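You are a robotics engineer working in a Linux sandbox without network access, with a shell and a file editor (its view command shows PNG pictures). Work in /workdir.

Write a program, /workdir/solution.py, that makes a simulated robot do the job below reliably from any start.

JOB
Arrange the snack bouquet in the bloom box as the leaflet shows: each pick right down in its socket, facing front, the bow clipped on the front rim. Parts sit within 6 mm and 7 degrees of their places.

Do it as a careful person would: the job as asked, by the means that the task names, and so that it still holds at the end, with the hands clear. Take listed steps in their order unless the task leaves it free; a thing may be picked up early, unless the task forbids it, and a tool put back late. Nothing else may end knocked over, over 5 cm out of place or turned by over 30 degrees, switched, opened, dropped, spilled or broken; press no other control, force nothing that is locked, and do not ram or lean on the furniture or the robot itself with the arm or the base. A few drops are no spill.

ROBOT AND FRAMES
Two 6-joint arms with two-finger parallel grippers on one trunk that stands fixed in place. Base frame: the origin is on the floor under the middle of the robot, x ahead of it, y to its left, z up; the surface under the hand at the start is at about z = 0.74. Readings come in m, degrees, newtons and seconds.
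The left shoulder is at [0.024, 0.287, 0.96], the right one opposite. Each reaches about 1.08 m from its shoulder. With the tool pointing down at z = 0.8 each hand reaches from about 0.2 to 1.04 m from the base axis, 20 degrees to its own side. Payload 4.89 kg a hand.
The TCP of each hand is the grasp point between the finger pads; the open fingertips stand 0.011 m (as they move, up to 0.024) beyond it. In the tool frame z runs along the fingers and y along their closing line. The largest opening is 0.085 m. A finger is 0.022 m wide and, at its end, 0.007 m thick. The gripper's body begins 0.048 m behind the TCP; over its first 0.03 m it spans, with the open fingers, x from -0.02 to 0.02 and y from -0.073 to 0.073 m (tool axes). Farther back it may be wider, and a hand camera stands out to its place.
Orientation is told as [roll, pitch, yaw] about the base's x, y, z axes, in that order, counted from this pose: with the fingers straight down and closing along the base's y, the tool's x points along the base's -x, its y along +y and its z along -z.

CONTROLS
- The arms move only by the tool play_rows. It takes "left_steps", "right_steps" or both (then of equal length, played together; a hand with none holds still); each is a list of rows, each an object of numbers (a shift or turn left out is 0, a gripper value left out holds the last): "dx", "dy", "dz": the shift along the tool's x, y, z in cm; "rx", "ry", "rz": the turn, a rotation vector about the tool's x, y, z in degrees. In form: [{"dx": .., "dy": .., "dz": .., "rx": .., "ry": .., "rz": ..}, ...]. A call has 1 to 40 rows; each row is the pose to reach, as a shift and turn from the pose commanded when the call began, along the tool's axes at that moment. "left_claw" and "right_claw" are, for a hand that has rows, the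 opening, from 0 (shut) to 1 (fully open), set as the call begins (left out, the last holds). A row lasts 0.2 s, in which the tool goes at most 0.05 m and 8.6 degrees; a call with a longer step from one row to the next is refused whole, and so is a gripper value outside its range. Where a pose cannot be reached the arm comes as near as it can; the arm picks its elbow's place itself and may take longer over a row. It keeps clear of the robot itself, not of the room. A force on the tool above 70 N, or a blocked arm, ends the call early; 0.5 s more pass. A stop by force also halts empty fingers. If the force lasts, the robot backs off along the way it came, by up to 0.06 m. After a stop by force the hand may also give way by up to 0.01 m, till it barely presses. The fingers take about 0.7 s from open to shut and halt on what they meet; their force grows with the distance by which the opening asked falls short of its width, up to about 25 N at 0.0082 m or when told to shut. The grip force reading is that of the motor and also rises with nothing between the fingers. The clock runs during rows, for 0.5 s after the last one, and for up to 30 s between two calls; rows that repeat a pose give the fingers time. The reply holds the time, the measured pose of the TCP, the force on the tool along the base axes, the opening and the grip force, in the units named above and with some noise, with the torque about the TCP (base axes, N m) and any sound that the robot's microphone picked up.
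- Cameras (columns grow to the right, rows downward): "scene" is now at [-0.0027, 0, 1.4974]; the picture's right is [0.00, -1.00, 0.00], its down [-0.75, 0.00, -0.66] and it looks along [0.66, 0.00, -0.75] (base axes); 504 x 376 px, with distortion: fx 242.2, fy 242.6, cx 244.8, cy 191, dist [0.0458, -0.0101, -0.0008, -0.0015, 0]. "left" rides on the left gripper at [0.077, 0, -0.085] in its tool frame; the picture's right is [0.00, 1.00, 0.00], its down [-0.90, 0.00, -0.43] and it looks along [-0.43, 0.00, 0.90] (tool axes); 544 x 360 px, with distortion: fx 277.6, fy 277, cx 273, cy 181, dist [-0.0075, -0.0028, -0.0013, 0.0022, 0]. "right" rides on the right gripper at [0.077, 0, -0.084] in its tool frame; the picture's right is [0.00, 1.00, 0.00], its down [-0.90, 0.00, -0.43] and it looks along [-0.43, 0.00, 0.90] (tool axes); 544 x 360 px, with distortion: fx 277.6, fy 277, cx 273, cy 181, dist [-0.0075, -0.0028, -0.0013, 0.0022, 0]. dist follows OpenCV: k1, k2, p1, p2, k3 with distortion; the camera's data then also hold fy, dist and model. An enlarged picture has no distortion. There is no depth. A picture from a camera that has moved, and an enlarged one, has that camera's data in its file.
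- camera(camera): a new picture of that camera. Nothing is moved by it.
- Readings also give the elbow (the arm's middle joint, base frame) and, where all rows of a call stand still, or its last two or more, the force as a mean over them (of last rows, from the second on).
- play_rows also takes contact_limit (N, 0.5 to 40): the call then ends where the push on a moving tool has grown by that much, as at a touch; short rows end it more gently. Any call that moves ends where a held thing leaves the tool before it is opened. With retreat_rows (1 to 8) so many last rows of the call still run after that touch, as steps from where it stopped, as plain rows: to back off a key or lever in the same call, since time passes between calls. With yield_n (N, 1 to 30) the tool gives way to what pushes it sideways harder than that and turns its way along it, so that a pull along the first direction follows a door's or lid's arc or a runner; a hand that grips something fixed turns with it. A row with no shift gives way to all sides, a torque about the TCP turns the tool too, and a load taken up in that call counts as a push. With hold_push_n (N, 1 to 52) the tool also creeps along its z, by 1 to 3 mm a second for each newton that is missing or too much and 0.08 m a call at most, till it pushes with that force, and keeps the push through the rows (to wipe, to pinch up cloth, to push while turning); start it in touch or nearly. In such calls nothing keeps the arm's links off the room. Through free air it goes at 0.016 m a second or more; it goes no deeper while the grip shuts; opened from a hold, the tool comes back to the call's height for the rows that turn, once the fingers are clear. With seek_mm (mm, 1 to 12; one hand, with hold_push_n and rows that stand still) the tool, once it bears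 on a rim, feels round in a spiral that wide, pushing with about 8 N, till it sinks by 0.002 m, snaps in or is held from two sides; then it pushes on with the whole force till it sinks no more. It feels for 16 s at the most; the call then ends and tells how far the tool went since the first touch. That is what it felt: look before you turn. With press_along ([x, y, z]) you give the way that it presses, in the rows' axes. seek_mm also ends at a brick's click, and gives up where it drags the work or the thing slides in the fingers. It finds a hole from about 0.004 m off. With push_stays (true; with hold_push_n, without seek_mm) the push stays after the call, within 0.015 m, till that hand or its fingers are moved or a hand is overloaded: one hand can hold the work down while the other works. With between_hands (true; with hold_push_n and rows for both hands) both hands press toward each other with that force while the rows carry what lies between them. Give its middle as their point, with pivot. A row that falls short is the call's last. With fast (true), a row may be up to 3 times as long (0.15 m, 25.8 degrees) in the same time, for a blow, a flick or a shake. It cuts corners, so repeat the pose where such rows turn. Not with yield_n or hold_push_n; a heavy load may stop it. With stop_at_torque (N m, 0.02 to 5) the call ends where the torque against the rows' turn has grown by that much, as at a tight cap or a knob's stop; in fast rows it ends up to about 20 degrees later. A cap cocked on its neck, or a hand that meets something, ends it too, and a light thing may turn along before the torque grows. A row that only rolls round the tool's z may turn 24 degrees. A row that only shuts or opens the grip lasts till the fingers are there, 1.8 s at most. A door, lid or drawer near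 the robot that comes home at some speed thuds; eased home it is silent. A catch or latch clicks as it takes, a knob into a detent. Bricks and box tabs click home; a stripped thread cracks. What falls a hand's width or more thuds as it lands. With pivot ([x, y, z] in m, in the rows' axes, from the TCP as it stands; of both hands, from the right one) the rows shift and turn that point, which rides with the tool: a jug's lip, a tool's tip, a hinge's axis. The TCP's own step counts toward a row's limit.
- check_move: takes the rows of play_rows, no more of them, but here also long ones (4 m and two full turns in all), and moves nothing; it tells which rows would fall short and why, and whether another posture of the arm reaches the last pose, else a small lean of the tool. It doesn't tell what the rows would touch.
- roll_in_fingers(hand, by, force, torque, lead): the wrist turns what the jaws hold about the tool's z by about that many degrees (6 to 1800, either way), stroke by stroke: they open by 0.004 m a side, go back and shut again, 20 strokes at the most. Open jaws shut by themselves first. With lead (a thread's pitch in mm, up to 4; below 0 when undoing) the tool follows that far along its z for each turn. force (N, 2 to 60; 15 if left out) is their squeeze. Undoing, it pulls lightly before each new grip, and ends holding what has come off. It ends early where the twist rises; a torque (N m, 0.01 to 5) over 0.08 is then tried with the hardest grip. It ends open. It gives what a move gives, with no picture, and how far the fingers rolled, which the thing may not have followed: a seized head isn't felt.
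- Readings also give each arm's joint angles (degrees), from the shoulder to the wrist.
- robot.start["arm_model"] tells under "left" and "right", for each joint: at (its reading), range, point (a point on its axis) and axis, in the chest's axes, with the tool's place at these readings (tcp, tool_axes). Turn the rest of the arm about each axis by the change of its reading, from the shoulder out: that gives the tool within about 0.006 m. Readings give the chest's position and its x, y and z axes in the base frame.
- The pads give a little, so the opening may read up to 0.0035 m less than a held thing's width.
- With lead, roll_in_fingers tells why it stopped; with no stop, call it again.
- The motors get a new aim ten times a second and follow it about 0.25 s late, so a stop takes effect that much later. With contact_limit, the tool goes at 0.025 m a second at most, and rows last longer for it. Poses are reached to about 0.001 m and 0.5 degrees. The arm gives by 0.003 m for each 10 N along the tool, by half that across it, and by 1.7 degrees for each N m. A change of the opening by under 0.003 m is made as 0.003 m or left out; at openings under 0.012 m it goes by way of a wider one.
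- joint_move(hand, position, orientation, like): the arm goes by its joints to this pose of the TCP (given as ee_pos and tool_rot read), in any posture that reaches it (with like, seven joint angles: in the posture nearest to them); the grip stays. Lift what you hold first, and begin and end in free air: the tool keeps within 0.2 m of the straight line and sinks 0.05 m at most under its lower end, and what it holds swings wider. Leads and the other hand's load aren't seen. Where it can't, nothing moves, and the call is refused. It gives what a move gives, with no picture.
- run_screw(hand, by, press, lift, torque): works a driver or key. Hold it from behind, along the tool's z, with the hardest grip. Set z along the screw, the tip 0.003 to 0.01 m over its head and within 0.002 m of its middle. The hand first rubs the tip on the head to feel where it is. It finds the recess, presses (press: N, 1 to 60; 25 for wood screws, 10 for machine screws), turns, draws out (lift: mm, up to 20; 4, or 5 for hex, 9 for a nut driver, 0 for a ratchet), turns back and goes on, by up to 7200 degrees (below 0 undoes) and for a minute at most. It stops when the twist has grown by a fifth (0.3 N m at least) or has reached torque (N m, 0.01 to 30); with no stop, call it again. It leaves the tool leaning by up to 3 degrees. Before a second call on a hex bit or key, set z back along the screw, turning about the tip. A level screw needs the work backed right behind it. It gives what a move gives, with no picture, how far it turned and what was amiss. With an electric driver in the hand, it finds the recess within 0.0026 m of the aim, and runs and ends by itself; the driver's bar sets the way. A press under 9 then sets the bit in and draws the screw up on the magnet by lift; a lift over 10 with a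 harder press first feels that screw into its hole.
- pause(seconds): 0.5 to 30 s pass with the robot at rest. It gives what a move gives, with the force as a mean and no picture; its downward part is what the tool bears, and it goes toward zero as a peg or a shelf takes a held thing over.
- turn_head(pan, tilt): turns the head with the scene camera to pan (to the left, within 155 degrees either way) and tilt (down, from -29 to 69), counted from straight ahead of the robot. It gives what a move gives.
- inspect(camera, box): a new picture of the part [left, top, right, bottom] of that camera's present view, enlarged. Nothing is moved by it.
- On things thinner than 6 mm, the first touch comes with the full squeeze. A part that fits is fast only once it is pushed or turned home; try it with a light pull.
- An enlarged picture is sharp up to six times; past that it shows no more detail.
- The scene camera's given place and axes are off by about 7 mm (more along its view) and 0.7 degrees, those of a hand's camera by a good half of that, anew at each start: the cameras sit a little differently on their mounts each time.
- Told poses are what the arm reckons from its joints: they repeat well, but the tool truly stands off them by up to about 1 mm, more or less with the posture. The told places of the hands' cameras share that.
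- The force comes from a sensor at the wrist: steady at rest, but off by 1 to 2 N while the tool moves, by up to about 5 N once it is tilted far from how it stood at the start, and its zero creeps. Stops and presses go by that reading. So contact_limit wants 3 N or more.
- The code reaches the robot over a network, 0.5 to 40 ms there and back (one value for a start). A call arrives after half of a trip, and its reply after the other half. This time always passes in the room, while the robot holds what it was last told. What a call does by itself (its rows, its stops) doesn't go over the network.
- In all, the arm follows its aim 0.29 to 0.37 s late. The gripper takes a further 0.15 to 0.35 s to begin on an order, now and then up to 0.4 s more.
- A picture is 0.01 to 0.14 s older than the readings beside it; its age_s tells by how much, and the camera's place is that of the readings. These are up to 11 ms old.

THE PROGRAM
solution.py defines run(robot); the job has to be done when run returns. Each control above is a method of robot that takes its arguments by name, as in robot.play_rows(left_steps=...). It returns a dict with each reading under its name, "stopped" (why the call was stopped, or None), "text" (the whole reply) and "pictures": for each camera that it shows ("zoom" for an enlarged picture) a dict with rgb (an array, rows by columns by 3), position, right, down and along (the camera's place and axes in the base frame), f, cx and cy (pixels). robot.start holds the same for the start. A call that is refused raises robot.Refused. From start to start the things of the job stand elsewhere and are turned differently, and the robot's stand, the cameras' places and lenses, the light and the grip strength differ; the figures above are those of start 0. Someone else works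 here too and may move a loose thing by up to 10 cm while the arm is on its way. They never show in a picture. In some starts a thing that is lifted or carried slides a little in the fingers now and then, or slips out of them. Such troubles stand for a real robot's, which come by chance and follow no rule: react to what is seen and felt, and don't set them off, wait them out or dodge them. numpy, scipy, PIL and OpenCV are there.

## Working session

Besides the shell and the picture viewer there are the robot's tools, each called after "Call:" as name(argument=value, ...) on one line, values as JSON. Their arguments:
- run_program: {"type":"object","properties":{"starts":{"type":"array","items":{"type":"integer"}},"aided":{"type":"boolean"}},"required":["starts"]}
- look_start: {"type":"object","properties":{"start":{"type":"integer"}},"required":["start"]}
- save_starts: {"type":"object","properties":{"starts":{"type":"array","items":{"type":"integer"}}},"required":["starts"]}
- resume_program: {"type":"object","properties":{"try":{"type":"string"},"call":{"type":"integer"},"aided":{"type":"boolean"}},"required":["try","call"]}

Start 0 reads:
time: 0.0
left_ee_pos: [0.5393, 0.1523, 1.1499]
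left_tool_rot: [0.0, -0.1, -0.1]
left_contact_force: [0.0, 0.0, 0.0]
left_ft_torque: [0.0, 0.0, 0.0]
left_finger_gap: 0.0851
left_finger_force: 0.1
left_joint angles: [15.1, 5.4, 0.0, 83.3, 88.8, 90.0, 14.9]
left_elbow: [0.0969, 0.4029, 1.3829]
right_ee_pos: [0.6699, -0.3501, 1.091]
right_tool_rot: [0.0, 0.0, 0.0]
right_contact_force: [0.0, 0.0, 0.0]
right_ft_torque: [0.0, 0.0, 0.0]
right_finger_gap: 0.0851
right_finger_force: 0.1
right_joint angles: [-6.1, 14.8, 0.0, 80.7, 95.6, 90.0, -6.1]
right_elbow: [0.169, -0.425, 1.371]
chest position: [-0.0, -0.0, 0.96]
chest axes: [[1.0, 0.0, 0.0], [0.0, 1.0, 0.0], [0.0, 0.0, 1.0]]
head pan, tilt: [0.0, 49.0]
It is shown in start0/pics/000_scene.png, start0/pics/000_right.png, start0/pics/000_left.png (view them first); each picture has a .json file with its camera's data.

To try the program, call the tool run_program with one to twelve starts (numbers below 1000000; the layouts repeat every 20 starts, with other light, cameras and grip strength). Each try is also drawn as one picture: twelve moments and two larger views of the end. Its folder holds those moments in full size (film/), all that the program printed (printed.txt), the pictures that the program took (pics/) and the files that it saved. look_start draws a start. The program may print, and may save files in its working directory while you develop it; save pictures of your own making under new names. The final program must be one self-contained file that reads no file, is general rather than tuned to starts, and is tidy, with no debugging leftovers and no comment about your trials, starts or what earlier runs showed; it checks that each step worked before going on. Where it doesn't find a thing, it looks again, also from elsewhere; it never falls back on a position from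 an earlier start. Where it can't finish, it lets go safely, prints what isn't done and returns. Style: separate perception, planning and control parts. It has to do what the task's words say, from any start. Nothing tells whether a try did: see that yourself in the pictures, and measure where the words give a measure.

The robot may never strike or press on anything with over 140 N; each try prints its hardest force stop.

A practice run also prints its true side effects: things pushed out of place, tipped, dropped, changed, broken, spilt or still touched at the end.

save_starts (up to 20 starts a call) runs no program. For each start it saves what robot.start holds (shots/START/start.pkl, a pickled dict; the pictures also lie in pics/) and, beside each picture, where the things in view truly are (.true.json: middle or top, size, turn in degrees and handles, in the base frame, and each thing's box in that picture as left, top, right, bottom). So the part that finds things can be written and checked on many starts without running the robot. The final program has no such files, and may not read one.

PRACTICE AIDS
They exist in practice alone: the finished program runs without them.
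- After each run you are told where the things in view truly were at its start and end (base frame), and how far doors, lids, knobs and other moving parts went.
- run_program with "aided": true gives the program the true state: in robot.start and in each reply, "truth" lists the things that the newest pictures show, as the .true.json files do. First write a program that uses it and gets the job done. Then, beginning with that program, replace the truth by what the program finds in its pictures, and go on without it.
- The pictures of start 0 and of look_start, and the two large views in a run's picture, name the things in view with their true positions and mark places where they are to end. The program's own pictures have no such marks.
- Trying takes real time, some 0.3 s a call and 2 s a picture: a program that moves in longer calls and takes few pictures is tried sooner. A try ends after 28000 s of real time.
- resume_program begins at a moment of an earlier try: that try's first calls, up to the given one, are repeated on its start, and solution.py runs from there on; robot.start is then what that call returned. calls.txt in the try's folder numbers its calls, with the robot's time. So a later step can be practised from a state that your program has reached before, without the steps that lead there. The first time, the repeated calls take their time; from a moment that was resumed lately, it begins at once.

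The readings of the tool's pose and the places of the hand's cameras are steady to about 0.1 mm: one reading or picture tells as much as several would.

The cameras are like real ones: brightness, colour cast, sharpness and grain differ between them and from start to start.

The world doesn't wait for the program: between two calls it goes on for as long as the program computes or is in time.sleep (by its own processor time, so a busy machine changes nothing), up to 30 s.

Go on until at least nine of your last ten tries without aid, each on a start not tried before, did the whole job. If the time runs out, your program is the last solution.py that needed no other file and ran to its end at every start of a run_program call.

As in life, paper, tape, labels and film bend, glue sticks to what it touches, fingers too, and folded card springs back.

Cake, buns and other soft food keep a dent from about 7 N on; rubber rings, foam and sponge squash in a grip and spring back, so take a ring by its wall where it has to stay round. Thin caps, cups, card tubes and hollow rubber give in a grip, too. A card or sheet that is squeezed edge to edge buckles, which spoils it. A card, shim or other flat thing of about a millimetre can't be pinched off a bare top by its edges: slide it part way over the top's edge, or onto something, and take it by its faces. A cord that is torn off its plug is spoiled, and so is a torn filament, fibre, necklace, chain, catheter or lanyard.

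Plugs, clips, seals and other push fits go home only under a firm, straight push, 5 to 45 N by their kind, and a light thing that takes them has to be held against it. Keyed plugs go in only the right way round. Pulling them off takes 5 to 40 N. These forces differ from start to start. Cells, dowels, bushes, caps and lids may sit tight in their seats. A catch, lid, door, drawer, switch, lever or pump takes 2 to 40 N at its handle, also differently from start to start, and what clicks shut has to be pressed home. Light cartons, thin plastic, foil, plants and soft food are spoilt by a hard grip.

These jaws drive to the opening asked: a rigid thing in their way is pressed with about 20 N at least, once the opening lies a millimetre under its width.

```bash
cd /workdir; ls -laR . | head -50; cat start0/pics/*.json; nproc; free -g; python3 -c "import cv2, scipy, numpy; print(cv2.__version__, scipy.__version__, numpy.__version__)"
```

```text
.:
total 16
drwxr-xr-x  4 agent agent 4096 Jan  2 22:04 .
drwxr-xr-x 22 root  root  4096 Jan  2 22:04 ..
drwxr-xr-x  2 agent agent 4096 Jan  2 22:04 pics
drwxr-xr-x  3 agent agent 4096 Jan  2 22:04 start0

./pics:
total 8
drwxr-xr-x 2 agent agent 4096 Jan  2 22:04 .
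drwxr-xr-x 4 agent agent 4096 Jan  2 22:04 ..

./start0:
total 12
drwxr-xr-x 3 agent agent 4096 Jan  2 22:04 .
drwxr-xr-x 4 agent agent 4096 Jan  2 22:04 ..
drwxr-xr-x 2 agent agent 4096 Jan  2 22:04 pics

./start0/pics:
total 968
drwxr-xr-x 2 agent agent   4096 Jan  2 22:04 .
drwxr-xr-x 3 agent agent   4096 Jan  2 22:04 ..
-rw-r--r-- 1 agent agent    272 Jan  1  1970 000_left.json
-rw-r--r-- 1 agent agent 301233 Jan  1  1970 000_left.png
-rw-r--r-- 1 agent agent    275 Jan  1  1970 000_right.json
-rw-r--r-- 1 agent agent 317286 Jan  1  1970 000_right.png
-rw-r--r-- 1 agent agent    265 Jan  1  1970 000_scene.json
-rw-r--r-- 1 agent agent 345647 Jan  1  1970 000_scene.png
{"position": [0.4614, 0.1529, 1.2348], "right": [0.002, 1.0, 0.0012], "down": [0.9014, -0.0024, 0.433], "along": [0.433, 0.0003, -0.9014], "f": 277.6, "cx": 273.0, "cy": 181.0, "fy": 277.0, "dist": [-0.0075, -0.0028, -0.0013, 0.0022, 0], "model": "radial", "age_s": 0.073}{"position": [0.5925, -0.35, 1.1761], "right": [-0.0004, 1.0, 0.0011], "down": [0.9022, -0.0001, 0.4312], "along": [0.4312, 0.0012, -0.9022], "f": 277.6, "cx": 273.0, "cy": 181.0, "fy": 277.0, "dist": [-0.0075, -0.0028, -0.0013, 0.0022, 0], "model": "radial", "age_s": 0.087}{"position": [-0.0027, 0.0, 1.4974], "right": [0.0001, -1.0, 0.0], "down": [-0.7542, 0.0, -0.6567], "along": [0.6567, 0.0, -0.7542], "f": 242.2, "cx": 244.8, "cy": 191.0, "fy": 242.6, "dist": [0.0458, -0.0101, -0.0008, -0.0015, 0], "model": "radial", "age_s": 0.09}2
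               total        used        free      shared  buff/cache   available
Mem:               3           0           3           0           0           3
Swap:              0           0           0
4.12.0 1.16.1 2.3.5
```

View /workdir/start0/pics/000_scene.png

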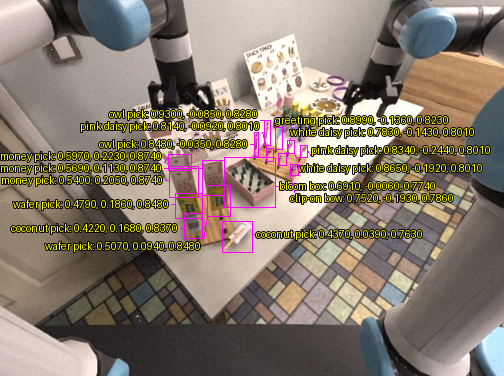

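View /workdir/start0/pics/000_right.png

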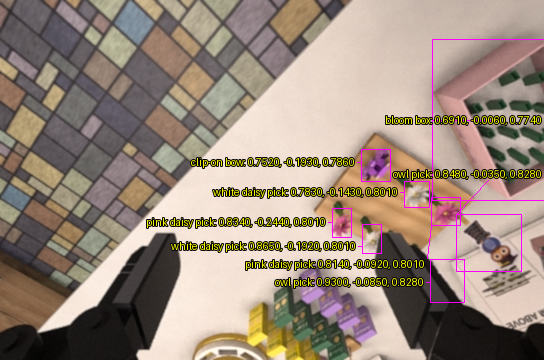

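View /workdir/start0/pics/000_left.png

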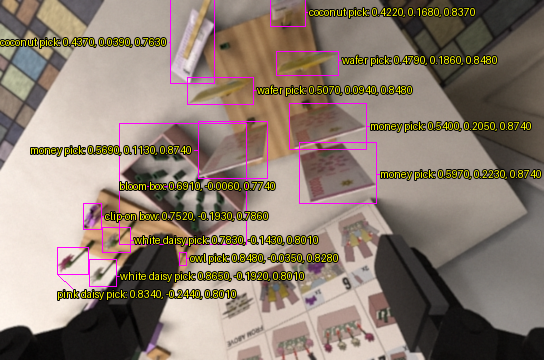

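Call:
save_starts(starts=[0,1,2,3,4,5,6,7,8,9,10,11,12,13,14,15,16,17,18,19])

```text
shots/0: start.pkl, pics/000_scene.true.json, pics/000_right.true.json, pics/000_left.true.json
shots/1: start.pkl, pics/000_scene.true.json, pics/000_right.true.json, pics/000_left.true.json
shots/2: start.pkl, pics/000_scene.true.json, pics/000_right.true.json, pics/000_left.true.json
shots/3: start.pkl, pics/000_scene.true.json, pics/000_right.true.json, pics/000_left.true.json
shots/4: start.pkl, pics/000_scene.true.json, pics/000_right.true.json, pics/000_left.true.json
shots/5: start.pkl, pics/000_scene.true.json, pics/000_right.true.json, pics/000_left.true.json
shots/6: start.pkl, pics/000_scene.true.json, pics/000_right.true.json, pics/000_left.true.json
shots/7: start.pkl, pics/000_scene.true.json, pics/000_right.true.json, pics/000_left.true.json
shots/8: start.pkl, pics/000_scene.true.json, pics/000_right.true.json, pics/000_left.true.json
shots/9: start.pkl, pics/000_scene.true.json, pics/000_right.true.json, pics/000_left.true.json
shots/10: start.pkl, pics/000_scene.true.json, pics/000_right.true.json, pics/000_left.true.json
shots/11: start.pkl, pics/000_scene.true.json, pics/000_right.true.json, pics/000_left.true.json
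shots/12: start.pkl, pics/000_scene.true.json, pics/000_right.true.json, pics/000_left.true.json
shots/13: start.pkl, pics/000_scene.true.json, pics/000_right.true.json, pics/000_left.true.json
shots/14: start.pkl, pics/000_scene.true.json, pics/000_right.true.json, pics/000_left.true.json
shots/15: start.pkl, pics/000_scene.true.json, pics/000_right.true.json, pics/000_left.true.json
shots/16: start.pkl, pics/000_scene.true.json, pics/000_right.true.json, pics/000_left.true.json
shots/17: start.pkl, pics/000_scene.true.json, pics/000_right.true.json, pics/000_left.true.json
shots/18: start.pkl, pics/000_scene.true.json, pics/000_right.true.json, pics/000_left.true.json
shots/19: start.pkl, pics/000_scene.true.json, pics/000_right.true.json, pics/000_left.true.json
```

Call:
look_start(start=1)

```text
time: 0.0
left_ee_pos: [0.5535, 0.2707, 1.1165]
left_tool_rot: [0.0, 0.0, 0.1]
left_contact_force: [0.0, 0.0, 0.0]
left_ft_torque: [0.0, 0.0, 0.0]
left_finger_gap: 0.0853
left_finger_force: 0.1
left_joint angles: [1.8, 0.9, 0.0, 93.0, 93.9, 90.0, 1.8]
left_elbow: [0.067, 0.4129, 1.3849]
right_ee_pos: [0.6168, -0.2914, 1.0887]
right_tool_rot: [0.0, 0.0, 0.1]
right_contact_force: [0.0, 0.0, 0.0]
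right_ft_torque: [0.0, 0.0, 0.0]
right_finger_gap: 0.0853
right_finger_force: 0.2
right_joint angles: [-0.6, 9.0, 0.0, 88.2, 97.2, 90.0, -0.6]
right_elbow: [0.127, -0.4141, 1.38]
chest position: [-0.0001, -0.0001, 0.9599]
chest axes: [[1.0, 0.0004, 0.0], [-0.0004, 1.0, 0.0], [0.0, 0.0, 1.0]]
head pan, tilt: [4.0, 45.0]
pictures: runs/002_start1/pics/000_scene.png, runs/002_start1/pics/000_right.png, runs/002_start1/pics/000_left.png
```

```bash
cd /workdir; ls shots/0 shots/0/pics; cat shots/0/pics/000_scene.true.json; echo; python3 -c "
import pickle
s=pickle.load(open('shots/0/start.pkl','rb'))
for k,v in s.items():
    if k=='pictures':
        for c,p in v.items(): print(c,{a:(b if a!='rgb' else b.shape) for a,b in p.items()})
    else: print(k,':',v)
"
```

```text
shots/0:
pics
start.pkl

shots/0/pics:
000_left.json
000_left.png
000_left.true.json
000_right.json
000_right.png
000_right.true.json
000_scene.json
000_scene.png
000_scene.true.json
{"time_s": 0.0, "things": [{"name": "bloom box", "centre": [0.691, -0.006, 0.774], "size": [0.19, 0.112, 0.068], "yaw": 39.0, "tilt": 0, "foot_top_z": [0.74, 0.808], "box": [224, 157, 275, 207]}, {"name": "pink daisy pick", "centre": [0.834, -0.244, 0.801], "size": [0.042, 0.016, 0.091], "yaw": -31.0, "tilt": 2, "foot_top_z": [0.755, 0.847], "box": [300, 145, 307, 157]}, {"name": "white daisy pick", "centre": [0.783, -0.143, 0.801], "size": [0.042, 0.016, 0.091], "yaw": -31.0, "tilt": 2, "foot_top_z": [0.755, 0.847], "box": [278, 153, 286, 165]}, {"name": "white daisy pick", "centre": [0.865, -0.192, 0.801], "size": [0.042, 0.016, 0.091], "yaw": -31.0, "tilt": 2, "foot_top_z": [0.755, 0.847], "box": [287, 140, 294, 153]}, {"name": "pink daisy pick", "centre": [0.814, -0.092, 0.801], "size": [0.042, 0.016, 0.091], "yaw": -31.0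, "tilt": 2, "foot_top_z": [0.755, 0.847], "box": [266, 148, 273, 161]}, {"name": "owl pick", "centre": [0.848, -0.035, 0.828], "size": [0.035, 0.004, 0.144], "yaw": -31.0, "tilt": 1, "foot_top_z": [0.756, 0.9], "box": [254, 132, 258, 156]}, {"name": "greeting pick", "centre": [0.899, -0.136, 0.823], "size": [0.059, 0.004, 0.133], "yaw": -31.0, "tilt": 1, "foot_top_z": [0.756, 0.889], "box": [275, 127, 282, 149]}, {"name": "owl pick", "centre": [0.93, -0.085, 0.828], "size": [0.035, 0.004, 0.144], "yaw": -31.0, "tilt": 1, "foot_top_z": [0.756, 0.9], "box": [264, 120, 270, 145]}, {"name": "coconut pick", "centre": [0.422, 0.168, 0.837], "size": [0.038, 0.014, 0.162], "yaw": -73.0, "tilt": 2, "foot_top_z": [0.756, 0.918], "box": [184, 213, 202, 238]}, {"name": "wafer pick", "centre": [0.479, 0.186, 0.848], "size": [0.064, 0.014, 0.185], "yaw": -73.0, "tilt": 2, "foot_top_z": [0.756, 0.941], "box": [175, 193, 202, 218]}, {"name": "wafer pick", "centre": [0.507, 0.094, 0.848], "size": [0.064, 0.014, 0.185], "yaw": -73.0, "tilt": 2, "foot_top_z": [0.756, 0.941], "box": [207, 185, 230, 216]}, {"name": "coconut pick", "centre": [0.437, 0.039, 0.763], "size": [0.038, 0.014, 0.162], "yaw": 55.0, "tilt": 103, "foot_top_z": [0.735, 0.791], "box": [222, 221, 252, 252]}, {"name": "money pick", "centre": [0.54, 0.205, 0.874], "size": [0.065, 0.004, 0.236], "yaw": -73.0, "tilt": 2, "foot_top_z": [0.756, 0.992], "box": [169, 166, 198, 197]}, {"name": "money pick", "centre": [0.569, 0.113, 0.874], "size": [0.065, 0.004, 0.236], "yaw": -73.0, "tilt": 2, "foot_top_z": [0.756, 0.992], "box": [202, 160, 224, 195]}, {"name": "money pick", "centre": [0.597, 0.223, 0.874], "size": [0.065, 0.004, 0.236], "yaw": -73.0, "tilt": 2, "foot_top_z": [0.756, 0.992], "box": [168, 154, 191, 170]}, {"name":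 "clip-on bow", "centre": [0.752, -0.193, 0.786], "size": [0.057, 0.021, 0.033], "yaw": -31.0, "tilt": 1, "foot_top_z": [0.77, 0.803], "box": [290, 164, 298, 175]}]}
stopped : None
text : time: 0.0
left_ee_pos: [0.5393, 0.1523, 1.1499]
left_tool_rot: [0.0, -0.1, -0.1]
left_contact_force: [0.0, 0.0, 0.0]
left_ft_torque: [0.0, 0.0, 0.0]
left_finger_gap: 0.0851
left_finger_force: 0.1
left_joint angles: [15.1, 5.4, 0.0, 83.3, 88.8, 90.0, 14.9]
left_elbow: [0.0969, 0.4029, 1.3829]
right_ee_pos: [0.6699, -0.3501, 1.091]
right_tool_rot: [0.0, 0.0, 0.0]
right_contact_force: [0.0, 0.0, 0.0]
right_ft_torque: [0.0, 0.0, 0.0]
right_finger_gap: 0.0851
right_finger_force: 0.1
right_joint angles: [-6.1, 14.8, 0.0, 80.7, 95.6, 90.0, -6.1]
right_elbow: [0.169, -0.425, 1.371]
chest position: [-0.0, -0.0, 0.96]
chest axes: [[1.0, 0.0, 0.0], [0.0, 1.0, 0.0], [0.0, 0.0, 1.0]]
head pan, tilt: [0.0, 49.0]
time : 0.0
left_ee_pos : [0.5393, 0.1523, 1.1499]
left_tool_rot : [0.0, -0.1, -0.1]
left_contact_force : [0.0, 0.0, 0.0]
left_ft_torque : [0.0, 0.0, 0.0]
left_finger_gap : 0.0851
left_finger_force : 0.1
left_joint angles : [15.1, 5.4, 0.0, 83.3, 88.8, 90.0, 14.9]
left_elbow : [0.0969, 0.4029, 1.3829]
right_ee_pos : [0.6699, -0.3501, 1.091]
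right_tool_rot : [0.0, 0.0, 0.0]
right_contact_force : [0.0, 0.0, 0.0]
right_ft_torque : [0.0, 0.0, 0.0]
right_finger_gap : 0.0851
right_finger_force : 0.1
right_joint angles : [-6.1, 14.8, 0.0, 80.7, 95.6, 90.0, -6.1]
right_elbow : [0.169, -0.425, 1.371]
chest position : [-0.0, -0.0, 0.96]
chest axes : [[1.0, 0.0, 0.0], [0.0, 1.0, 0.0], [0.0, 0.0, 1.0]]
head pan, tilt : [0.0, 49.0]
scene {'position': array([-0.0027,  0.    ,  1.4974]), 'right': array([ 1.e-04, -1.e+00,  0.e+00]), 'down': array([-0.7542,  0.    , -0.6567]), 'along': array([ 0.6567,  0.    , -0.7542]), 'f': 242.2, 'cx': 244.8, 'cy': 191.0, 'fy': 242.6, 'dist': array([ 0.0458, -0.0101, -0.0008, -0.0015,  0.    ]), 'model': 'radial', 'age_s': 0.09, 'rgb': (376, 504, 3)}
right {'position': array([ 0.5925, -0.35  ,  1.1761]), 'right': array([-4.0e-04,  1.0e+00,  1.1e-03]), 'down': array([ 9.022e-01, -1.000e-04,  4.312e-01]), 'along': array([ 0.4312,  0.0012, -0.9022]), 'f': 277.6, 'cx': 273.0, 'cy': 181.0, 'fy': 277.0, 'dist': array([-0.0075, -0.0028, -0.0013,  0.0022,  0.    ]), 'model': 'radial', 'age_s': 0.087, 'rgb': (360, 544, 3)}
left {'position': array([0.4614, 0.1529, 1.2348]), 'right': array([0.002 , 1.    , 0.0012]), 'down': array([ 0.9014, -0.0024,  0.433 ]), 'along': array([ 4.330e-01,  3.000e-04, -9.014e-01]), 'f': 277.6, 'cx': 273.0, 'cy': 181.0, 'fy': 277.0, 'dist': array([-0.0075, -0.0028, -0.0013,  0.0022,  0.    ]), 'model': 'radial', 'age_s': 0.073, 'rgb': (360, 544, 3)}
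arm_model : {'left': {'at': [15.06, 5.38, 0.0, 83.33, 88.83, 90.01, 14.95], 'range': [[-170.0, 170.0], [-95.0, 112.0], [0.0, 0.0], [2.0, 164.0], [-66.0, 273.0], [-170.0, 170.0], [-175.0, 175.0]], 'point': [[0.06, 0.42, 0.0], [0.0241, 0.2867, 0.0], [0.0241, 0.2867, 0.0], [0.0966, 0.4029, 0.4231], [0.4751, 0.3011, 0.432], [0.4421, 0.1784, 0.432], [0.5388, 0.1524, 0.3322]], 'axis': [[0.0, 0.0, -1.0], [0.2599, 0.9656, 0.0], [0.0, 0.0, 0.0], [0.2599, 0.9656, 0.0], [-0.2599, -0.9656, 0.0], [0.9656, -0.2599, 0.0021], [-0.002, 0.0004, 1.0]], 'slides': [False, False, False, False, False, False, False], 'tcp': [0.5391, 0.1523, 0.1901], 'tool_axes': [[-1.0, 0.002, -0.002], [0.002, 1.0, -0.0004], [0.002, -0.0004, -1.0]]}, 'right': {'at': [-6.06, 14.83, 0.0, 80.72, 95.56, 90.02, -6.08], 'range': [[-170.0, 170.0], [-95.0, 112.0], [0.0, 0.0], [2.0, 164.0], [-66.0, 273.0], [-170.0, 170.0], [-175.0, 175.0]], 'point': [[0.06, -0.42, 0.0], [0.0746, -0.2828, 0.0], [0.0746, -0.2828, 0.0], [0.169, -0.4245, 0.4108], [0.5569, -0.4657, 0.3729], [0.5703, -0.3394, 0.3729], [0.6698, -0.35, 0.2729]], 'axis': [[0.0, 0.0, 1.0], [0.1055, 0.9944, 0.0], [0.0, 0.0, 0.0], [0.1055, 0.9944, 0.0], [-0.1055, -0.9944, 0.0], [-0.9944, 0.1055, -0.0001], [0.0001, -0.0003, -1.0]], 'slides': [False, False, False, False, False, False, False], 'tcp': [0.6698, -0.35, 0.1309], 'tool_axes': [[-1.0, -0.0004, -0.0001], [-0.0004, 1.0, -0.0003], [0.0001, -0.0003, -1.0]]}}
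```

View /workdir/runs/002_start1/pics/000_scene.png

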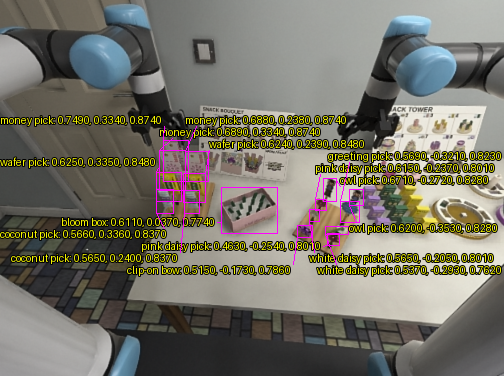

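```bash
cd /workdir; cat > tab.py <<'E'
import json,pickle,sys
for s in range(20):
    T={}
    for c in ['scene','left','right']:
        for t in json.load(open(f'shots/{s}/pics/000_{c}.true.json'))['things']:
            T[(t['name'],tuple(t['centre']))]=t
    st=pickle.load(open(f'shots/{s}/start.pkl','rb'))
    print('start',s,len(T),st['head pan, tilt'],st['left_ee_pos'],st['right_ee_pos'])
    for k,t in sorted(T.items()):
        print('   ',t['name'],t['centre'],t['yaw'],t['tilt'], t['size'] if s==1 else '', [x for x in t if x not in('name','centre','size','yaw','tilt','foot_top_z','box')] or '')
E
python3 tab.py
python3 -c "
import pickle,numpy as np,cv2
for part in range(2):
  ims=[]
  for s in range(part*10,part*10+10):
    im=pickle.load(open(f'shots/{s}/start.pkl','rb'))['pictures']['scene']['rgb'].copy()
    cv2.putText(im,str(s),(5,25),0,0.9,(255,255,0),2)
    ims.append(cv2.resize(im,(504,376)))
  ims+= [np.zeros_like(ims[0])]*2
  cv2.imwrite(f'm{part}.png',np.vstack([np.hstack(ims[i*3:i*3+3]) for i in range(4)])[:,:,::-1])
"
```

```text
start 0 16 [0.0, 49.0] [0.5393, 0.1523, 1.1499] [0.6699, -0.3501, 1.091]
    bloom box [0.691, -0.006, 0.774] 39.0 0  
    clip-on bow [0.752, -0.193, 0.786] -31.0 1  
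    coconut pick [0.422, 0.168, 0.837] -73.0 2  
    coconut pick [0.437, 0.039, 0.763] 55.0 103  
    greeting pick [0.899, -0.136, 0.823] -31.0 1  
    money pick [0.54, 0.205, 0.874] -73.0 2  
    money pick [0.569, 0.113, 0.874] -73.0 2  
    money pick [0.597, 0.223, 0.874] -73.0 2  
    owl pick [0.848, -0.035, 0.828] -31.0 1  
    owl pick [0.93, -0.085, 0.828] -31.0 1  
    pink daisy pick [0.814, -0.092, 0.801] -31.0 2  
    pink daisy pick [0.834, -0.244, 0.801] -31.0 2  
    wafer pick [0.479, 0.186, 0.848] -73.0 2  
    wafer pick [0.507, 0.094, 0.848] -73.0 2  
    white daisy pick [0.783, -0.143, 0.801] -31.0 2  
    white daisy pick [0.865, -0.192, 0.801] -31.0 2  
start 1 16 [4.0, 45.0] [0.5535, 0.2707, 1.1165] [0.6168, -0.2914, 1.0887]
    bloom box [0.611, 0.037, 0.774] -59.0 0 [0.19, 0.112, 0.068] 
    clip-on bow [0.515, -0.173, 0.786] -122.0 1 [0.057, 0.021, 0.033] 
    coconut pick [0.565, 0.24, 0.837] -91.0 2 [0.038, 0.014, 0.162] 
    coconut pick [0.566, 0.336, 0.837] -91.0 2 [0.038, 0.014, 0.162] 
    greeting pick [0.569, -0.321, 0.823] -122.0 1 [0.059, 0.004, 0.133] 
    money pick [0.688, 0.238, 0.874] -91.0 2 [0.065, 0.004, 0.236] 
    money pick [0.689, 0.334, 0.874] -91.0 2 [0.065, 0.004, 0.236] 
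    money pick [0.749, 0.334, 0.874] -91.0 2 [0.065, 0.004, 0.236] 
    owl pick [0.62, -0.353, 0.828] -122.0 1 [0.035, 0.004, 0.144] 
    owl pick [0.671, -0.272, 0.828] -122.0 1 [0.035, 0.004, 0.144] 
    pink daisy pick [0.463, -0.254, 0.801] -122.0 2 [0.042, 0.016, 0.091] 
    pink daisy pick [0.615, -0.237, 0.801] -122.0 2 [0.042, 0.016, 0.091] 
    wafer pick [0.624, 0.239, 0.848] -91.0 2 [0.064, 0.014, 0.185] 
    wafer pick [0.625, 0.335, 0.848] -91.0 2 [0.064, 0.014, 0.185] 
    white daisy pick [0.537, -0.293, 0.762] 20.0 90 [0.042, 0.016, 0.091] 
    white daisy pick [0.565, -0.205, 0.801] -122.0 2 [0.042, 0.016, 0.091] 
start 2 16 [-2.1, 49.8] [0.4672, 0.0814, 1.1616] [0.6396, -0.3553, 1.0914]
    bloom box [0.561, -0.045, 0.774] -62.0 0  
    clip-on bow [0.571, -0.212, 0.786] -104.0 1  
    coconut pick [0.429, 0.215, 0.837] -86.0 2  
    coconut pick [0.435, 0.119, 0.837] -86.0 2  
    greeting pick [0.667, -0.336, 0.823] -104.0 1  
    money pick [0.553, 0.222, 0.874] -86.0 2  
    money pick [0.559, 0.126, 0.874] -86.0 2  
    money pick [0.613, 0.226, 0.874] -86.0 2  
    owl pick [0.725, -0.351, 0.828] -104.0 1  
    owl pick [0.749, -0.258, 0.828] -104.0 1  
    pink daisy pick [0.545, -0.305, 0.801] -104.0 2  
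    pink daisy pick [0.677, -0.23, 0.762] 158.0 90  
    wafer pick [0.489, 0.218, 0.848] -86.0 2  
    wafer pick [0.495, 0.123, 0.848] -86.0 2  
    white daisy pick [0.627, -0.227, 0.801] -104.0 2  
    white daisy pick [0.629, -0.319, 0.762] 17.0 90  
start 3 16 [-3.8, 47.4] [0.4604, 0.1152, 1.1662] [0.5629, -0.4387, 1.1114]
    bloom box [0.668, -0.049, 0.774] -117.0 0  
    clip-on bow [0.599, -0.307, 0.786] -98.0 1  
    coconut pick [0.521, 0.126, 0.837] -86.0 2  
    coconut pick [0.538, 0.271, 0.757] 147.0 95  
    greeting pick [0.709, -0.42, 0.823] -98.0 1  
    money pick [0.638, 0.23, 0.874] -86.0 2  
    money pick [0.644, 0.134, 0.874] -86.0 2  
    money pick [0.698, 0.234, 0.874] -86.0 2  
    owl pick [0.768, -0.428, 0.828] -98.0 1  
    owl pick [0.782, -0.333, 0.828] -98.0 1  
    pink daisy pick [0.584, -0.402, 0.801] -98.0 2  
    pink daisy pick [0.71, -0.335, 0.762] -124.0 90  
    wafer pick [0.574, 0.226, 0.848] -86.0 2  
    wafer pick [0.58, 0.13, 0.848] -86.0 2  
    white daisy pick [0.644, -0.411, 0.801] -98.0 2  
    white daisy pick [0.657, -0.316, 0.801] -98.0 2  
start 4 16 [2.5, 44.4] [0.5894, 0.3135, 1.1168] [0.5316, -0.1763, 1.1369]
    bloom box [0.746, 0.079, 0.774] -84.0 0  
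    clip-on bow [0.609, -0.137, 0.786] -90.0 1  
    coconut pick [0.537, 0.286, 0.837] -96.0 2  
    coconut pick [0.546, 0.381, 0.837] -96.0 2  
    greeting pick [0.734, -0.234, 0.823] -90.0 1  
    money pick [0.66, 0.273, 0.874] -96.0 2  
    money pick [0.669, 0.369, 0.874] -96.0 2  
    money pick [0.729, 0.363, 0.874] -96.0 2  
    owl pick [0.793, -0.234, 0.828] -90.0 1  
    owl pick [0.794, -0.138, 0.828] -90.0 1  
    pink daisy pick [0.608, -0.233, 0.801] -90.0 2  
    pink daisy pick [0.717, -0.159, 0.762] -146.0 90  
    wafer pick [0.596, 0.28, 0.848] -96.0 2  
    wafer pick [0.605, 0.375, 0.848] -96.0 2  
    white daisy pick [0.668, -0.233, 0.801] -90.0 2  
    white daisy pick [0.668, -0.137, 0.801] -90.0 2  
start 5 16 [2.1, 49.2] [0.6072, 0.2135, 1.1002] [0.4852, -0.2814, 1.1371]
    bloom box [0.53, -0.046, 0.774] -155.0 0  
    clip-on bow [0.529, -0.196, 0.786] -97.0 1  
    coconut pick [0.447, 0.154, 0.837] -95.0 2  
    coconut pick [0.455, 0.25, 0.837] -95.0 2  
    greeting pick [0.641, -0.306, 0.823] -97.0 1  
    money pick [0.57, 0.144, 0.874] -95.0 2  
    money pick [0.578, 0.24, 0.874] -95.0 2  
    money pick [0.638, 0.235, 0.874] -95.0 2  
    owl pick [0.701, -0.313, 0.828] -97.0 1  
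    owl pick [0.712, -0.218, 0.828] -97.0 1  
    pink daisy pick [0.516, -0.292, 0.801] -97.0 2  
    pink daisy pick [0.646, -0.21, 0.801] -97.0 2  
    wafer pick [0.506, 0.149, 0.848] -95.0 2  
    wafer pick [0.514, 0.245, 0.848] -95.0 2  
    white daisy pick [0.576, -0.299, 0.801] -97.0 2  
    white daisy pick [0.587, -0.203, 0.801] -97.0 2  
start 6 16 [3.8, 47.1] [0.5421, 0.1425, 1.0649] [0.6308, -0.381, 1.1361]
    bloom box [0.655, -0.036, 0.774] -16.0 0  
    clip-on bow [0.611, -0.211, 0.786] -78.0 1  
    coconut pick [0.461, 0.229, 0.837] -60.0 2  
    coconut pick [0.509, 0.146, 0.837] -60.0 2  
    greeting pick [0.753, -0.279, 0.823] -78.0 1  
    money pick [0.568, 0.291, 0.874] -60.0 2  
    money pick [0.616, 0.207, 0.874] -60.0 2  
    money pick [0.62, 0.321, 0.874] -60.0 2  
    owl pick [0.792, -0.173, 0.828] -78.0 1  
    owl pick [0.811, -0.267, 0.828] -78.0 1  
    pink daisy pick [0.604, -0.315, 0.749] -144.0 91  
    pink daisy pick [0.728, -0.187, 0.801] -78.0 2  
    wafer pick [0.513, 0.259, 0.848] -60.0 2  
    wafer pick [0.561, 0.176, 0.848] -60.0 2  
    white daisy pick [0.669, -0.199, 0.801] -78.0 2  
    white daisy pick [0.688, -0.293, 0.801] -78.0 2  
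start 7 16 [3.8, 47.6] [0.515, 0.2208, 1.1296] [0.5371, -0.1601, 1.1252]
    bloom box [0.625, 0.085, 0.774] -76.0 0  
    clip-on bow [0.483, -0.12, 0.786] -104.0 1  
    coconut pick [0.53, 0.261, 0.837] -94.0 2  
    coconut pick [0.538, 0.357, 0.837] -94.0 2  
    greeting pick [0.58, -0.243, 0.823] -104.0 1  
    money pick [0.654, 0.252, 0.874] -94.0 2  
    money pick [0.661, 0.347, 0.874] -94.0 2  
    money pick [0.721, 0.343, 0.874] -94.0 2  
    owl pick [0.638, -0.258, 0.828] -104.0 1  
    owl pick [0.662, -0.165, 0.828] -104.0 1  
    pink daisy pick [0.458, -0.212, 0.801] -104.0 2  
    pink daisy pick [0.596, -0.138, 0.762] 122.0 90  
    wafer pick [0.59, 0.257, 0.848] -94.0 2  
    wafer pick [0.597, 0.352, 0.848] -94.0 2  
    white daisy pick [0.517, -0.227, 0.801] -104.0 2  
    white daisy pick [0.531, -0.135, 0.762] 0.0 90  
start 8 16 [-3.2, 49.5] [0.5357, 0.1651, 1.0993] [0.5987, -0.3034, 1.0763]
    bloom box [0.608, -0.002, 0.774] -122.0 0  
    clip-on bow [0.538, -0.254, 0.786] -76.0 1  
    coconut pick [0.484, 0.298, 0.753] 58.0 97  
    coconut pick [0.58, 0.185, 0.837] -74.0 2  
    greeting pick [0.681, -0.317, 0.823] -76.0 1  
    money pick [0.672, 0.311, 0.874] -74.0 2  
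    money pick [0.699, 0.219, 0.874] -74.0 2  
    money pick [0.729, 0.328, 0.874] -74.0 2  
    owl pick [0.717, -0.21, 0.828] -76.0 1  
    owl pick [0.74, -0.303, 0.828] -76.0 1  
    pink daisy pick [0.559, -0.347, 0.801] -76.0 2  
    pink daisy pick [0.653, -0.225, 0.801] -76.0 2  
    wafer pick [0.61, 0.294, 0.848] -74.0 2  
    wafer pick [0.637, 0.201, 0.848] -74.0 2  
    white daisy pick [0.594, -0.24, 0.801] -76.0 2  
    white daisy pick [0.618, -0.333, 0.801] -76.0 2  
start 9 16 [-12.4, 38.3] [0.5925, 0.1569, 1.1243] [0.4528, -0.3307, 1.1552]
    bloom box [0.692, -0.078, 0.774] -137.0 0  
    clip-on bow [0.536, -0.292, 0.786] -100.0 1  
    coconut pick [0.587, 0.211, 0.754] 42.0 98  
    coconut pick [0.632, 0.114, 0.837] -97.0 2  
    greeting pick [0.641, -0.409, 0.823] -100.0 1  
    money pick [0.755, 0.099, 0.874] -97.0 2  
    money pick [0.766, 0.194, 0.874] -97.0 2  
    money pick [0.826, 0.187, 0.874] -97.0 2  
    owl pick [0.7, -0.419, 0.828] -100.0 1  
    owl pick [0.717, -0.324, 0.828] -100.0 1  
    pink daisy pick [0.529, -0.372, 0.762] 102.0 90  
    pink daisy pick [0.631, -0.316, 0.762] 167.0 90  
    wafer pick [0.691, 0.106, 0.848] -97.0 2  
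    wafer pick [0.703, 0.202, 0.848] -97.0 2  
    white daisy pick [0.577, -0.397, 0.801] -100.0 2  
    white daisy pick [0.593, -0.303, 0.801] -100.0 2  
start 10 16 [1.7, 48.6] [0.4824, 0.2855, 1.1437] [0.5283, -0.1859, 1.1397]
    bloom box [0.542, 0.105, 0.774] 43.0 0  
    clip-on bow [0.458, -0.183, 0.786] -88.0 1  
    coconut pick [0.517, 0.287, 0.837] -93.0 2  
    coconut pick [0.521, 0.383, 0.837] -93.0 2  
    greeting pick [0.586, -0.274, 0.823] -88.0 1  
    money pick [0.64, 0.282, 0.874] -93.0 2  
    money pick [0.645, 0.377, 0.874] -93.0 2  
    money pick [0.705, 0.375, 0.874] -93.0 2  
    owl pick [0.642, -0.176, 0.828] -88.0 1  
    owl pick [0.646, -0.272, 0.828] -88.0 1  
    pink daisy pick [0.48, -0.282, 0.762] 2.0 90  
    pink daisy pick [0.576, -0.178, 0.801] -88.0 2  
    wafer pick [0.576, 0.285, 0.848] -93.0 2  
    wafer pick [0.581, 0.38, 0.848] -93.0 2  
    white daisy pick [0.516, -0.181, 0.801] -88.0 2  
    white daisy pick [0.52, -0.277, 0.801] -88.0 2  
start 11 16 [-6.9, 46.0] [0.5578, 0.0553, 1.0909] [0.648, -0.4582, 1.1121]
    bloom box [0.604, -0.064, 0.774] -38.0 0  
    clip-on bow [0.526, -0.376, 0.786] -64.0 1  
    coconut pick [0.558, 0.127, 0.837] -99.0 2  
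    coconut pick [0.573, 0.222, 0.837] -99.0 2  
    greeting pick [0.681, -0.406, 0.823] -64.0 1  
    money pick [0.68, 0.108, 0.874] -99.0 2  
    money pick [0.695, 0.203, 0.874] -99.0 2  
    money pick [0.754, 0.193, 0.874] -99.0 2  
    owl pick [0.692, -0.294, 0.828] -64.0 1  
    owl pick [0.734, -0.38, 0.828] -64.0 1  
    pink daisy pick [0.568, -0.462, 0.801] -64.0 2  
    pink daisy pick [0.633, -0.323, 0.801] -64.0 2  
    wafer pick [0.617, 0.118, 0.848] -99.0 2  
    wafer pick [0.632, 0.213, 0.848] -99.0 2  
    white daisy pick [0.575, -0.351, 0.771] -46.0 105  
    white daisy pick [0.622, -0.436, 0.801] -64.0 2  
start 12 16 [-1.7, 48.7] [0.5852, 0.1358, 1.121] [0.56, -0.3047, 1.12]
    bloom box [0.571, -0.023, 0.774] 139.0 0  
    clip-on bow [0.515, -0.182, 0.786] -98.0 1  
    coconut pick [0.501, 0.216, 0.761] 81.0 90  
    coconut pick [0.532, 0.145, 0.837] -88.0 2  
    greeting pick [0.624, -0.295, 0.823] -98.0 1  
    money pick [0.653, 0.245, 0.874] -88.0 2  
    money pick [0.656, 0.149, 0.874] -88.0 2  
    money pick [0.713, 0.247, 0.874] -88.0 2  
    owl pick [0.683, -0.304, 0.828] -98.0 1  
    owl pick [0.697, -0.209, 0.828] -98.0 1  
    pink daisy pick [0.466, -0.261, 0.748] 172.0 90  
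    pink daisy pick [0.632, -0.2, 0.801] -98.0 2  
    wafer pick [0.589, 0.243, 0.848] -88.0 2  
    wafer pick [0.592, 0.147, 0.848] -88.0 2  
    white daisy pick [0.559, -0.286, 0.801] -98.0 2  
    white daisy pick [0.573, -0.191, 0.801] -98.0 2  
start 13 16 [-3.0, 45.5] [0.5564, 0.0682, 1.0755] [0.5736, -0.4318, 1.0656]
    bloom box [0.644, -0.098, 0.774] 107.0 0  
    clip-on bow [0.646, -0.308, 0.786] -85.0 1  
    coconut pick [0.516, 0.195, 0.837] -85.0 2  
    coconut pick [0.525, 0.1, 0.837] -85.0 2  
    greeting pick [0.778, -0.394, 0.823] -85.0 1  
    money pick [0.64, 0.206, 0.874] -85.0 2  
    money pick [0.648, 0.111, 0.874] -85.0 2  
    money pick [0.699, 0.212, 0.874] -85.0 2  
    owl pick [0.829, -0.293, 0.828] -85.0 1  
    owl pick [0.837, -0.389, 0.828] -85.0 1  
    pink daisy pick [0.62, -0.41, 0.748] -9.0 90  
    pink daisy pick [0.764, -0.298, 0.801] -85.0 2  
    wafer pick [0.576, 0.201, 0.848] -85.0 2  
    wafer pick [0.584, 0.105, 0.848] -85.0 2  
    white daisy pick [0.704, -0.304, 0.801] -85.0 2  
    white daisy pick [0.712, -0.399, 0.801] -85.0 2  
start 14 16 [5.1, 44.7] [0.5517, 0.2628, 1.1336] [0.5292, -0.1833, 1.1657]
    bloom box [0.63, 0.051, 0.774] 66.0 0  
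    clip-on bow [0.613, -0.225, 0.786] -90.0 1  
    coconut pick [0.531, 0.386, 0.747] 21.0 90  
    coconut pick [0.59, 0.204, 0.747] -90.0 90  
    greeting pick [0.738, -0.321, 0.823] -90.0 1  
    money pick [0.703, 0.369, 0.874] -85.0 2  
    money pick [0.712, 0.273, 0.874] -85.0 2  
    money pick [0.763, 0.374, 0.874] -85.0 2  
    owl pick [0.797, -0.321, 0.828] -90.0 1  
    owl pick [0.798, -0.225, 0.828] -90.0 1  
    pink daisy pick [0.612, -0.321, 0.801] -90.0 2  
    pink daisy pick [0.732, -0.225, 0.801] -90.0 2  
    wafer pick [0.64, 0.364, 0.848] -85.0 2  
    wafer pick [0.648, 0.268, 0.848] -85.0 2  
    white daisy pick [0.65, -0.316, 0.762] -160.0 90  
    white daisy pick [0.672, -0.225, 0.801] -90.0 2  
start 15 16 [17.2, 44.3] [0.6308, 0.3122, 1.1091] [0.5383, -0.1551, 1.0609]
    bloom box [0.481, 0.085, 0.774] 163.0 0  
    clip-on bow [0.457, -0.167, 0.786] -93.0 1  
    coconut pick [0.399, 0.386, 0.837] -88.0 2  
    coconut pick [0.402, 0.29, 0.837] -88.0 2  
    greeting pick [0.576, -0.27, 0.823] -93.0 1  
    money pick [0.522, 0.39, 0.874] -88.0 2  
    money pick [0.526, 0.294, 0.874] -88.0 2  
    money pick [0.582, 0.393, 0.874] -88.0 2  
    owl pick [0.636, -0.274, 0.828] -93.0 1  
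    owl pick [0.641, -0.178, 0.828] -93.0 1  
    pink daisy pick [0.45, -0.263, 0.801] -93.0 2  
    pink daisy pick [0.576, -0.174, 0.801] -93.0 2  
    wafer pick [0.458, 0.388, 0.848] -88.0 2  
    wafer pick [0.462, 0.292, 0.848] -88.0 2  
    white daisy pick [0.51, -0.267, 0.801] -93.0 2  
    white daisy pick [0.516, -0.171, 0.801] -93.0 2  
start 16 16 [-0.3, 42.3] [0.5367, 0.1617, 1.1486] [0.5101, -0.2322, 1.1404]
    bloom box [0.582, 0.036, 0.774] -18.0 0  
    clip-on bow [0.422, -0.196, 0.786] -75.0 1  
    coconut pick [0.531, 0.175, 0.837] -82.0 2  
    coconut pick [0.591, 0.324, 0.76] 133.0 99  
    greeting pick [0.568, -0.256, 0.823] -75.0 1  
    money pick [0.64, 0.288, 0.874] -82.0 2  
    money pick [0.653, 0.193, 0.874] -82.0 2  
    money pick [0.699, 0.296, 0.874] -82.0 2  
    owl pick [0.601, -0.148, 0.828] -75.0 1  
    owl pick [0.626, -0.241, 0.828] -75.0 1  
    pink daisy pick [0.446, -0.289, 0.801] -75.0 2  
    pink daisy pick [0.553, -0.161, 0.771] 112.0 106  
    wafer pick [0.576, 0.279, 0.848] -82.0 2  
    wafer pick [0.59, 0.184, 0.848] -82.0 2  
    white daisy pick [0.479, -0.181, 0.801] -75.0 2  
    white daisy pick [0.504, -0.274, 0.801] -75.0 2  
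start 17 16 [3.5, 45.9] [0.5695, 0.2128, 1.1303] [0.5297, -0.1841, 1.1309]
    bloom box [0.714, 0.047, 0.774] 7.0 0  
    clip-on bow [0.639, -0.136, 0.786] -91.0 1  
    coconut pick [0.519, 0.269, 0.837] -78.0 2  
    coconut pick [0.538, 0.175, 0.837] -78.0 2  
    greeting pick [0.761, -0.235, 0.823] -91.0 1  
    money pick [0.64, 0.294, 0.874] -78.0 2  
    money pick [0.659, 0.2, 0.874] -78.0 2  
    money pick [0.699, 0.306, 0.874] -78.0 2  
    owl pick [0.821, -0.236, 0.828] -91.0 1  
    owl pick [0.823, -0.14, 0.828] -91.0 1  
    pink daisy pick [0.635, -0.232, 0.801] -91.0 2  
    pink daisy pick [0.758, -0.139, 0.801] -91.0 2  
    wafer pick [0.578, 0.281, 0.848] -78.0 2  
    wafer pick [0.597, 0.187, 0.848] -78.0 2  
    white daisy pick [0.695, -0.233, 0.801] -91.0 2  
    white daisy pick [0.698, -0.137, 0.801] -91.0 2  
start 18 16 [-4.2, 46.3] [0.5417, 0.1456, 1.1062] [0.588, -0.3108, 1.1272]
    bloom box [0.585, -0.068, 0.774] -88.0 0  
    clip-on bow [0.53, -0.284, 0.786] -91.0 1  
    coconut pick [0.514, 0.208, 0.837] -88.0 2  
    coconut pick [0.516, 0.112, 0.837] -88.0 2  
    greeting pick [0.654, -0.381, 0.823] -91.0 1  
    money pick [0.637, 0.212, 0.874] -88.0 2  
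    money pick [0.64, 0.116, 0.874] -88.0 2  
    money pick [0.697, 0.213, 0.874] -88.0 2  
    owl pick [0.714, -0.382, 0.828] -91.0 1  
    owl pick [0.715, -0.286, 0.828] -91.0 1  
    pink daisy pick [0.528, -0.38, 0.801] -91.0 2  
    pink daisy pick [0.649, -0.285, 0.801] -91.0 2  
    wafer pick [0.573, 0.21, 0.848] -88.0 2  
    wafer pick [0.576, 0.114, 0.848] -88.0 2  
    white daisy pick [0.588, -0.381, 0.801] -91.0 2  
    white daisy pick [0.589, -0.285, 0.801] -91.0 2  
start 19 16 [11.2, 48.6] [0.4601, 0.3203, 1.1522] [0.549, -0.1135, 1.1152]
    bloom box [0.561, 0.147, 0.774] 150.0 0  
    clip-on bow [0.425, -0.069, 0.786] -95.0 1  
    coconut pick [0.516, 0.42, 0.837] -93.0 2  
    coconut pick [0.534, 0.379, 0.761] -79.0 90  
    greeting pick [0.541, -0.176, 0.823] -95.0 1  
    money pick [0.635, 0.319, 0.874] -93.0 2  
    money pick [0.64, 0.415, 0.874] -93.0 2  
    money pick [0.7, 0.412, 0.874] -93.0 2  
    owl pick [0.6, -0.181, 0.828] -95.0 1  
    owl pick [0.609, -0.086, 0.828] -95.0 1  
    pink daisy pick [0.415, -0.165, 0.801] -95.0 2  
    pink daisy pick [0.543, -0.08, 0.801] -95.0 2  
    wafer pick [0.571, 0.321, 0.848] -93.0 2  
    wafer pick [0.576, 0.418, 0.848] -93.0 2  
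    white daisy pick [0.475, -0.17, 0.801] -95.0 2  
    white daisy pick [0.484, -0.074, 0.801] -95.0 2  
```

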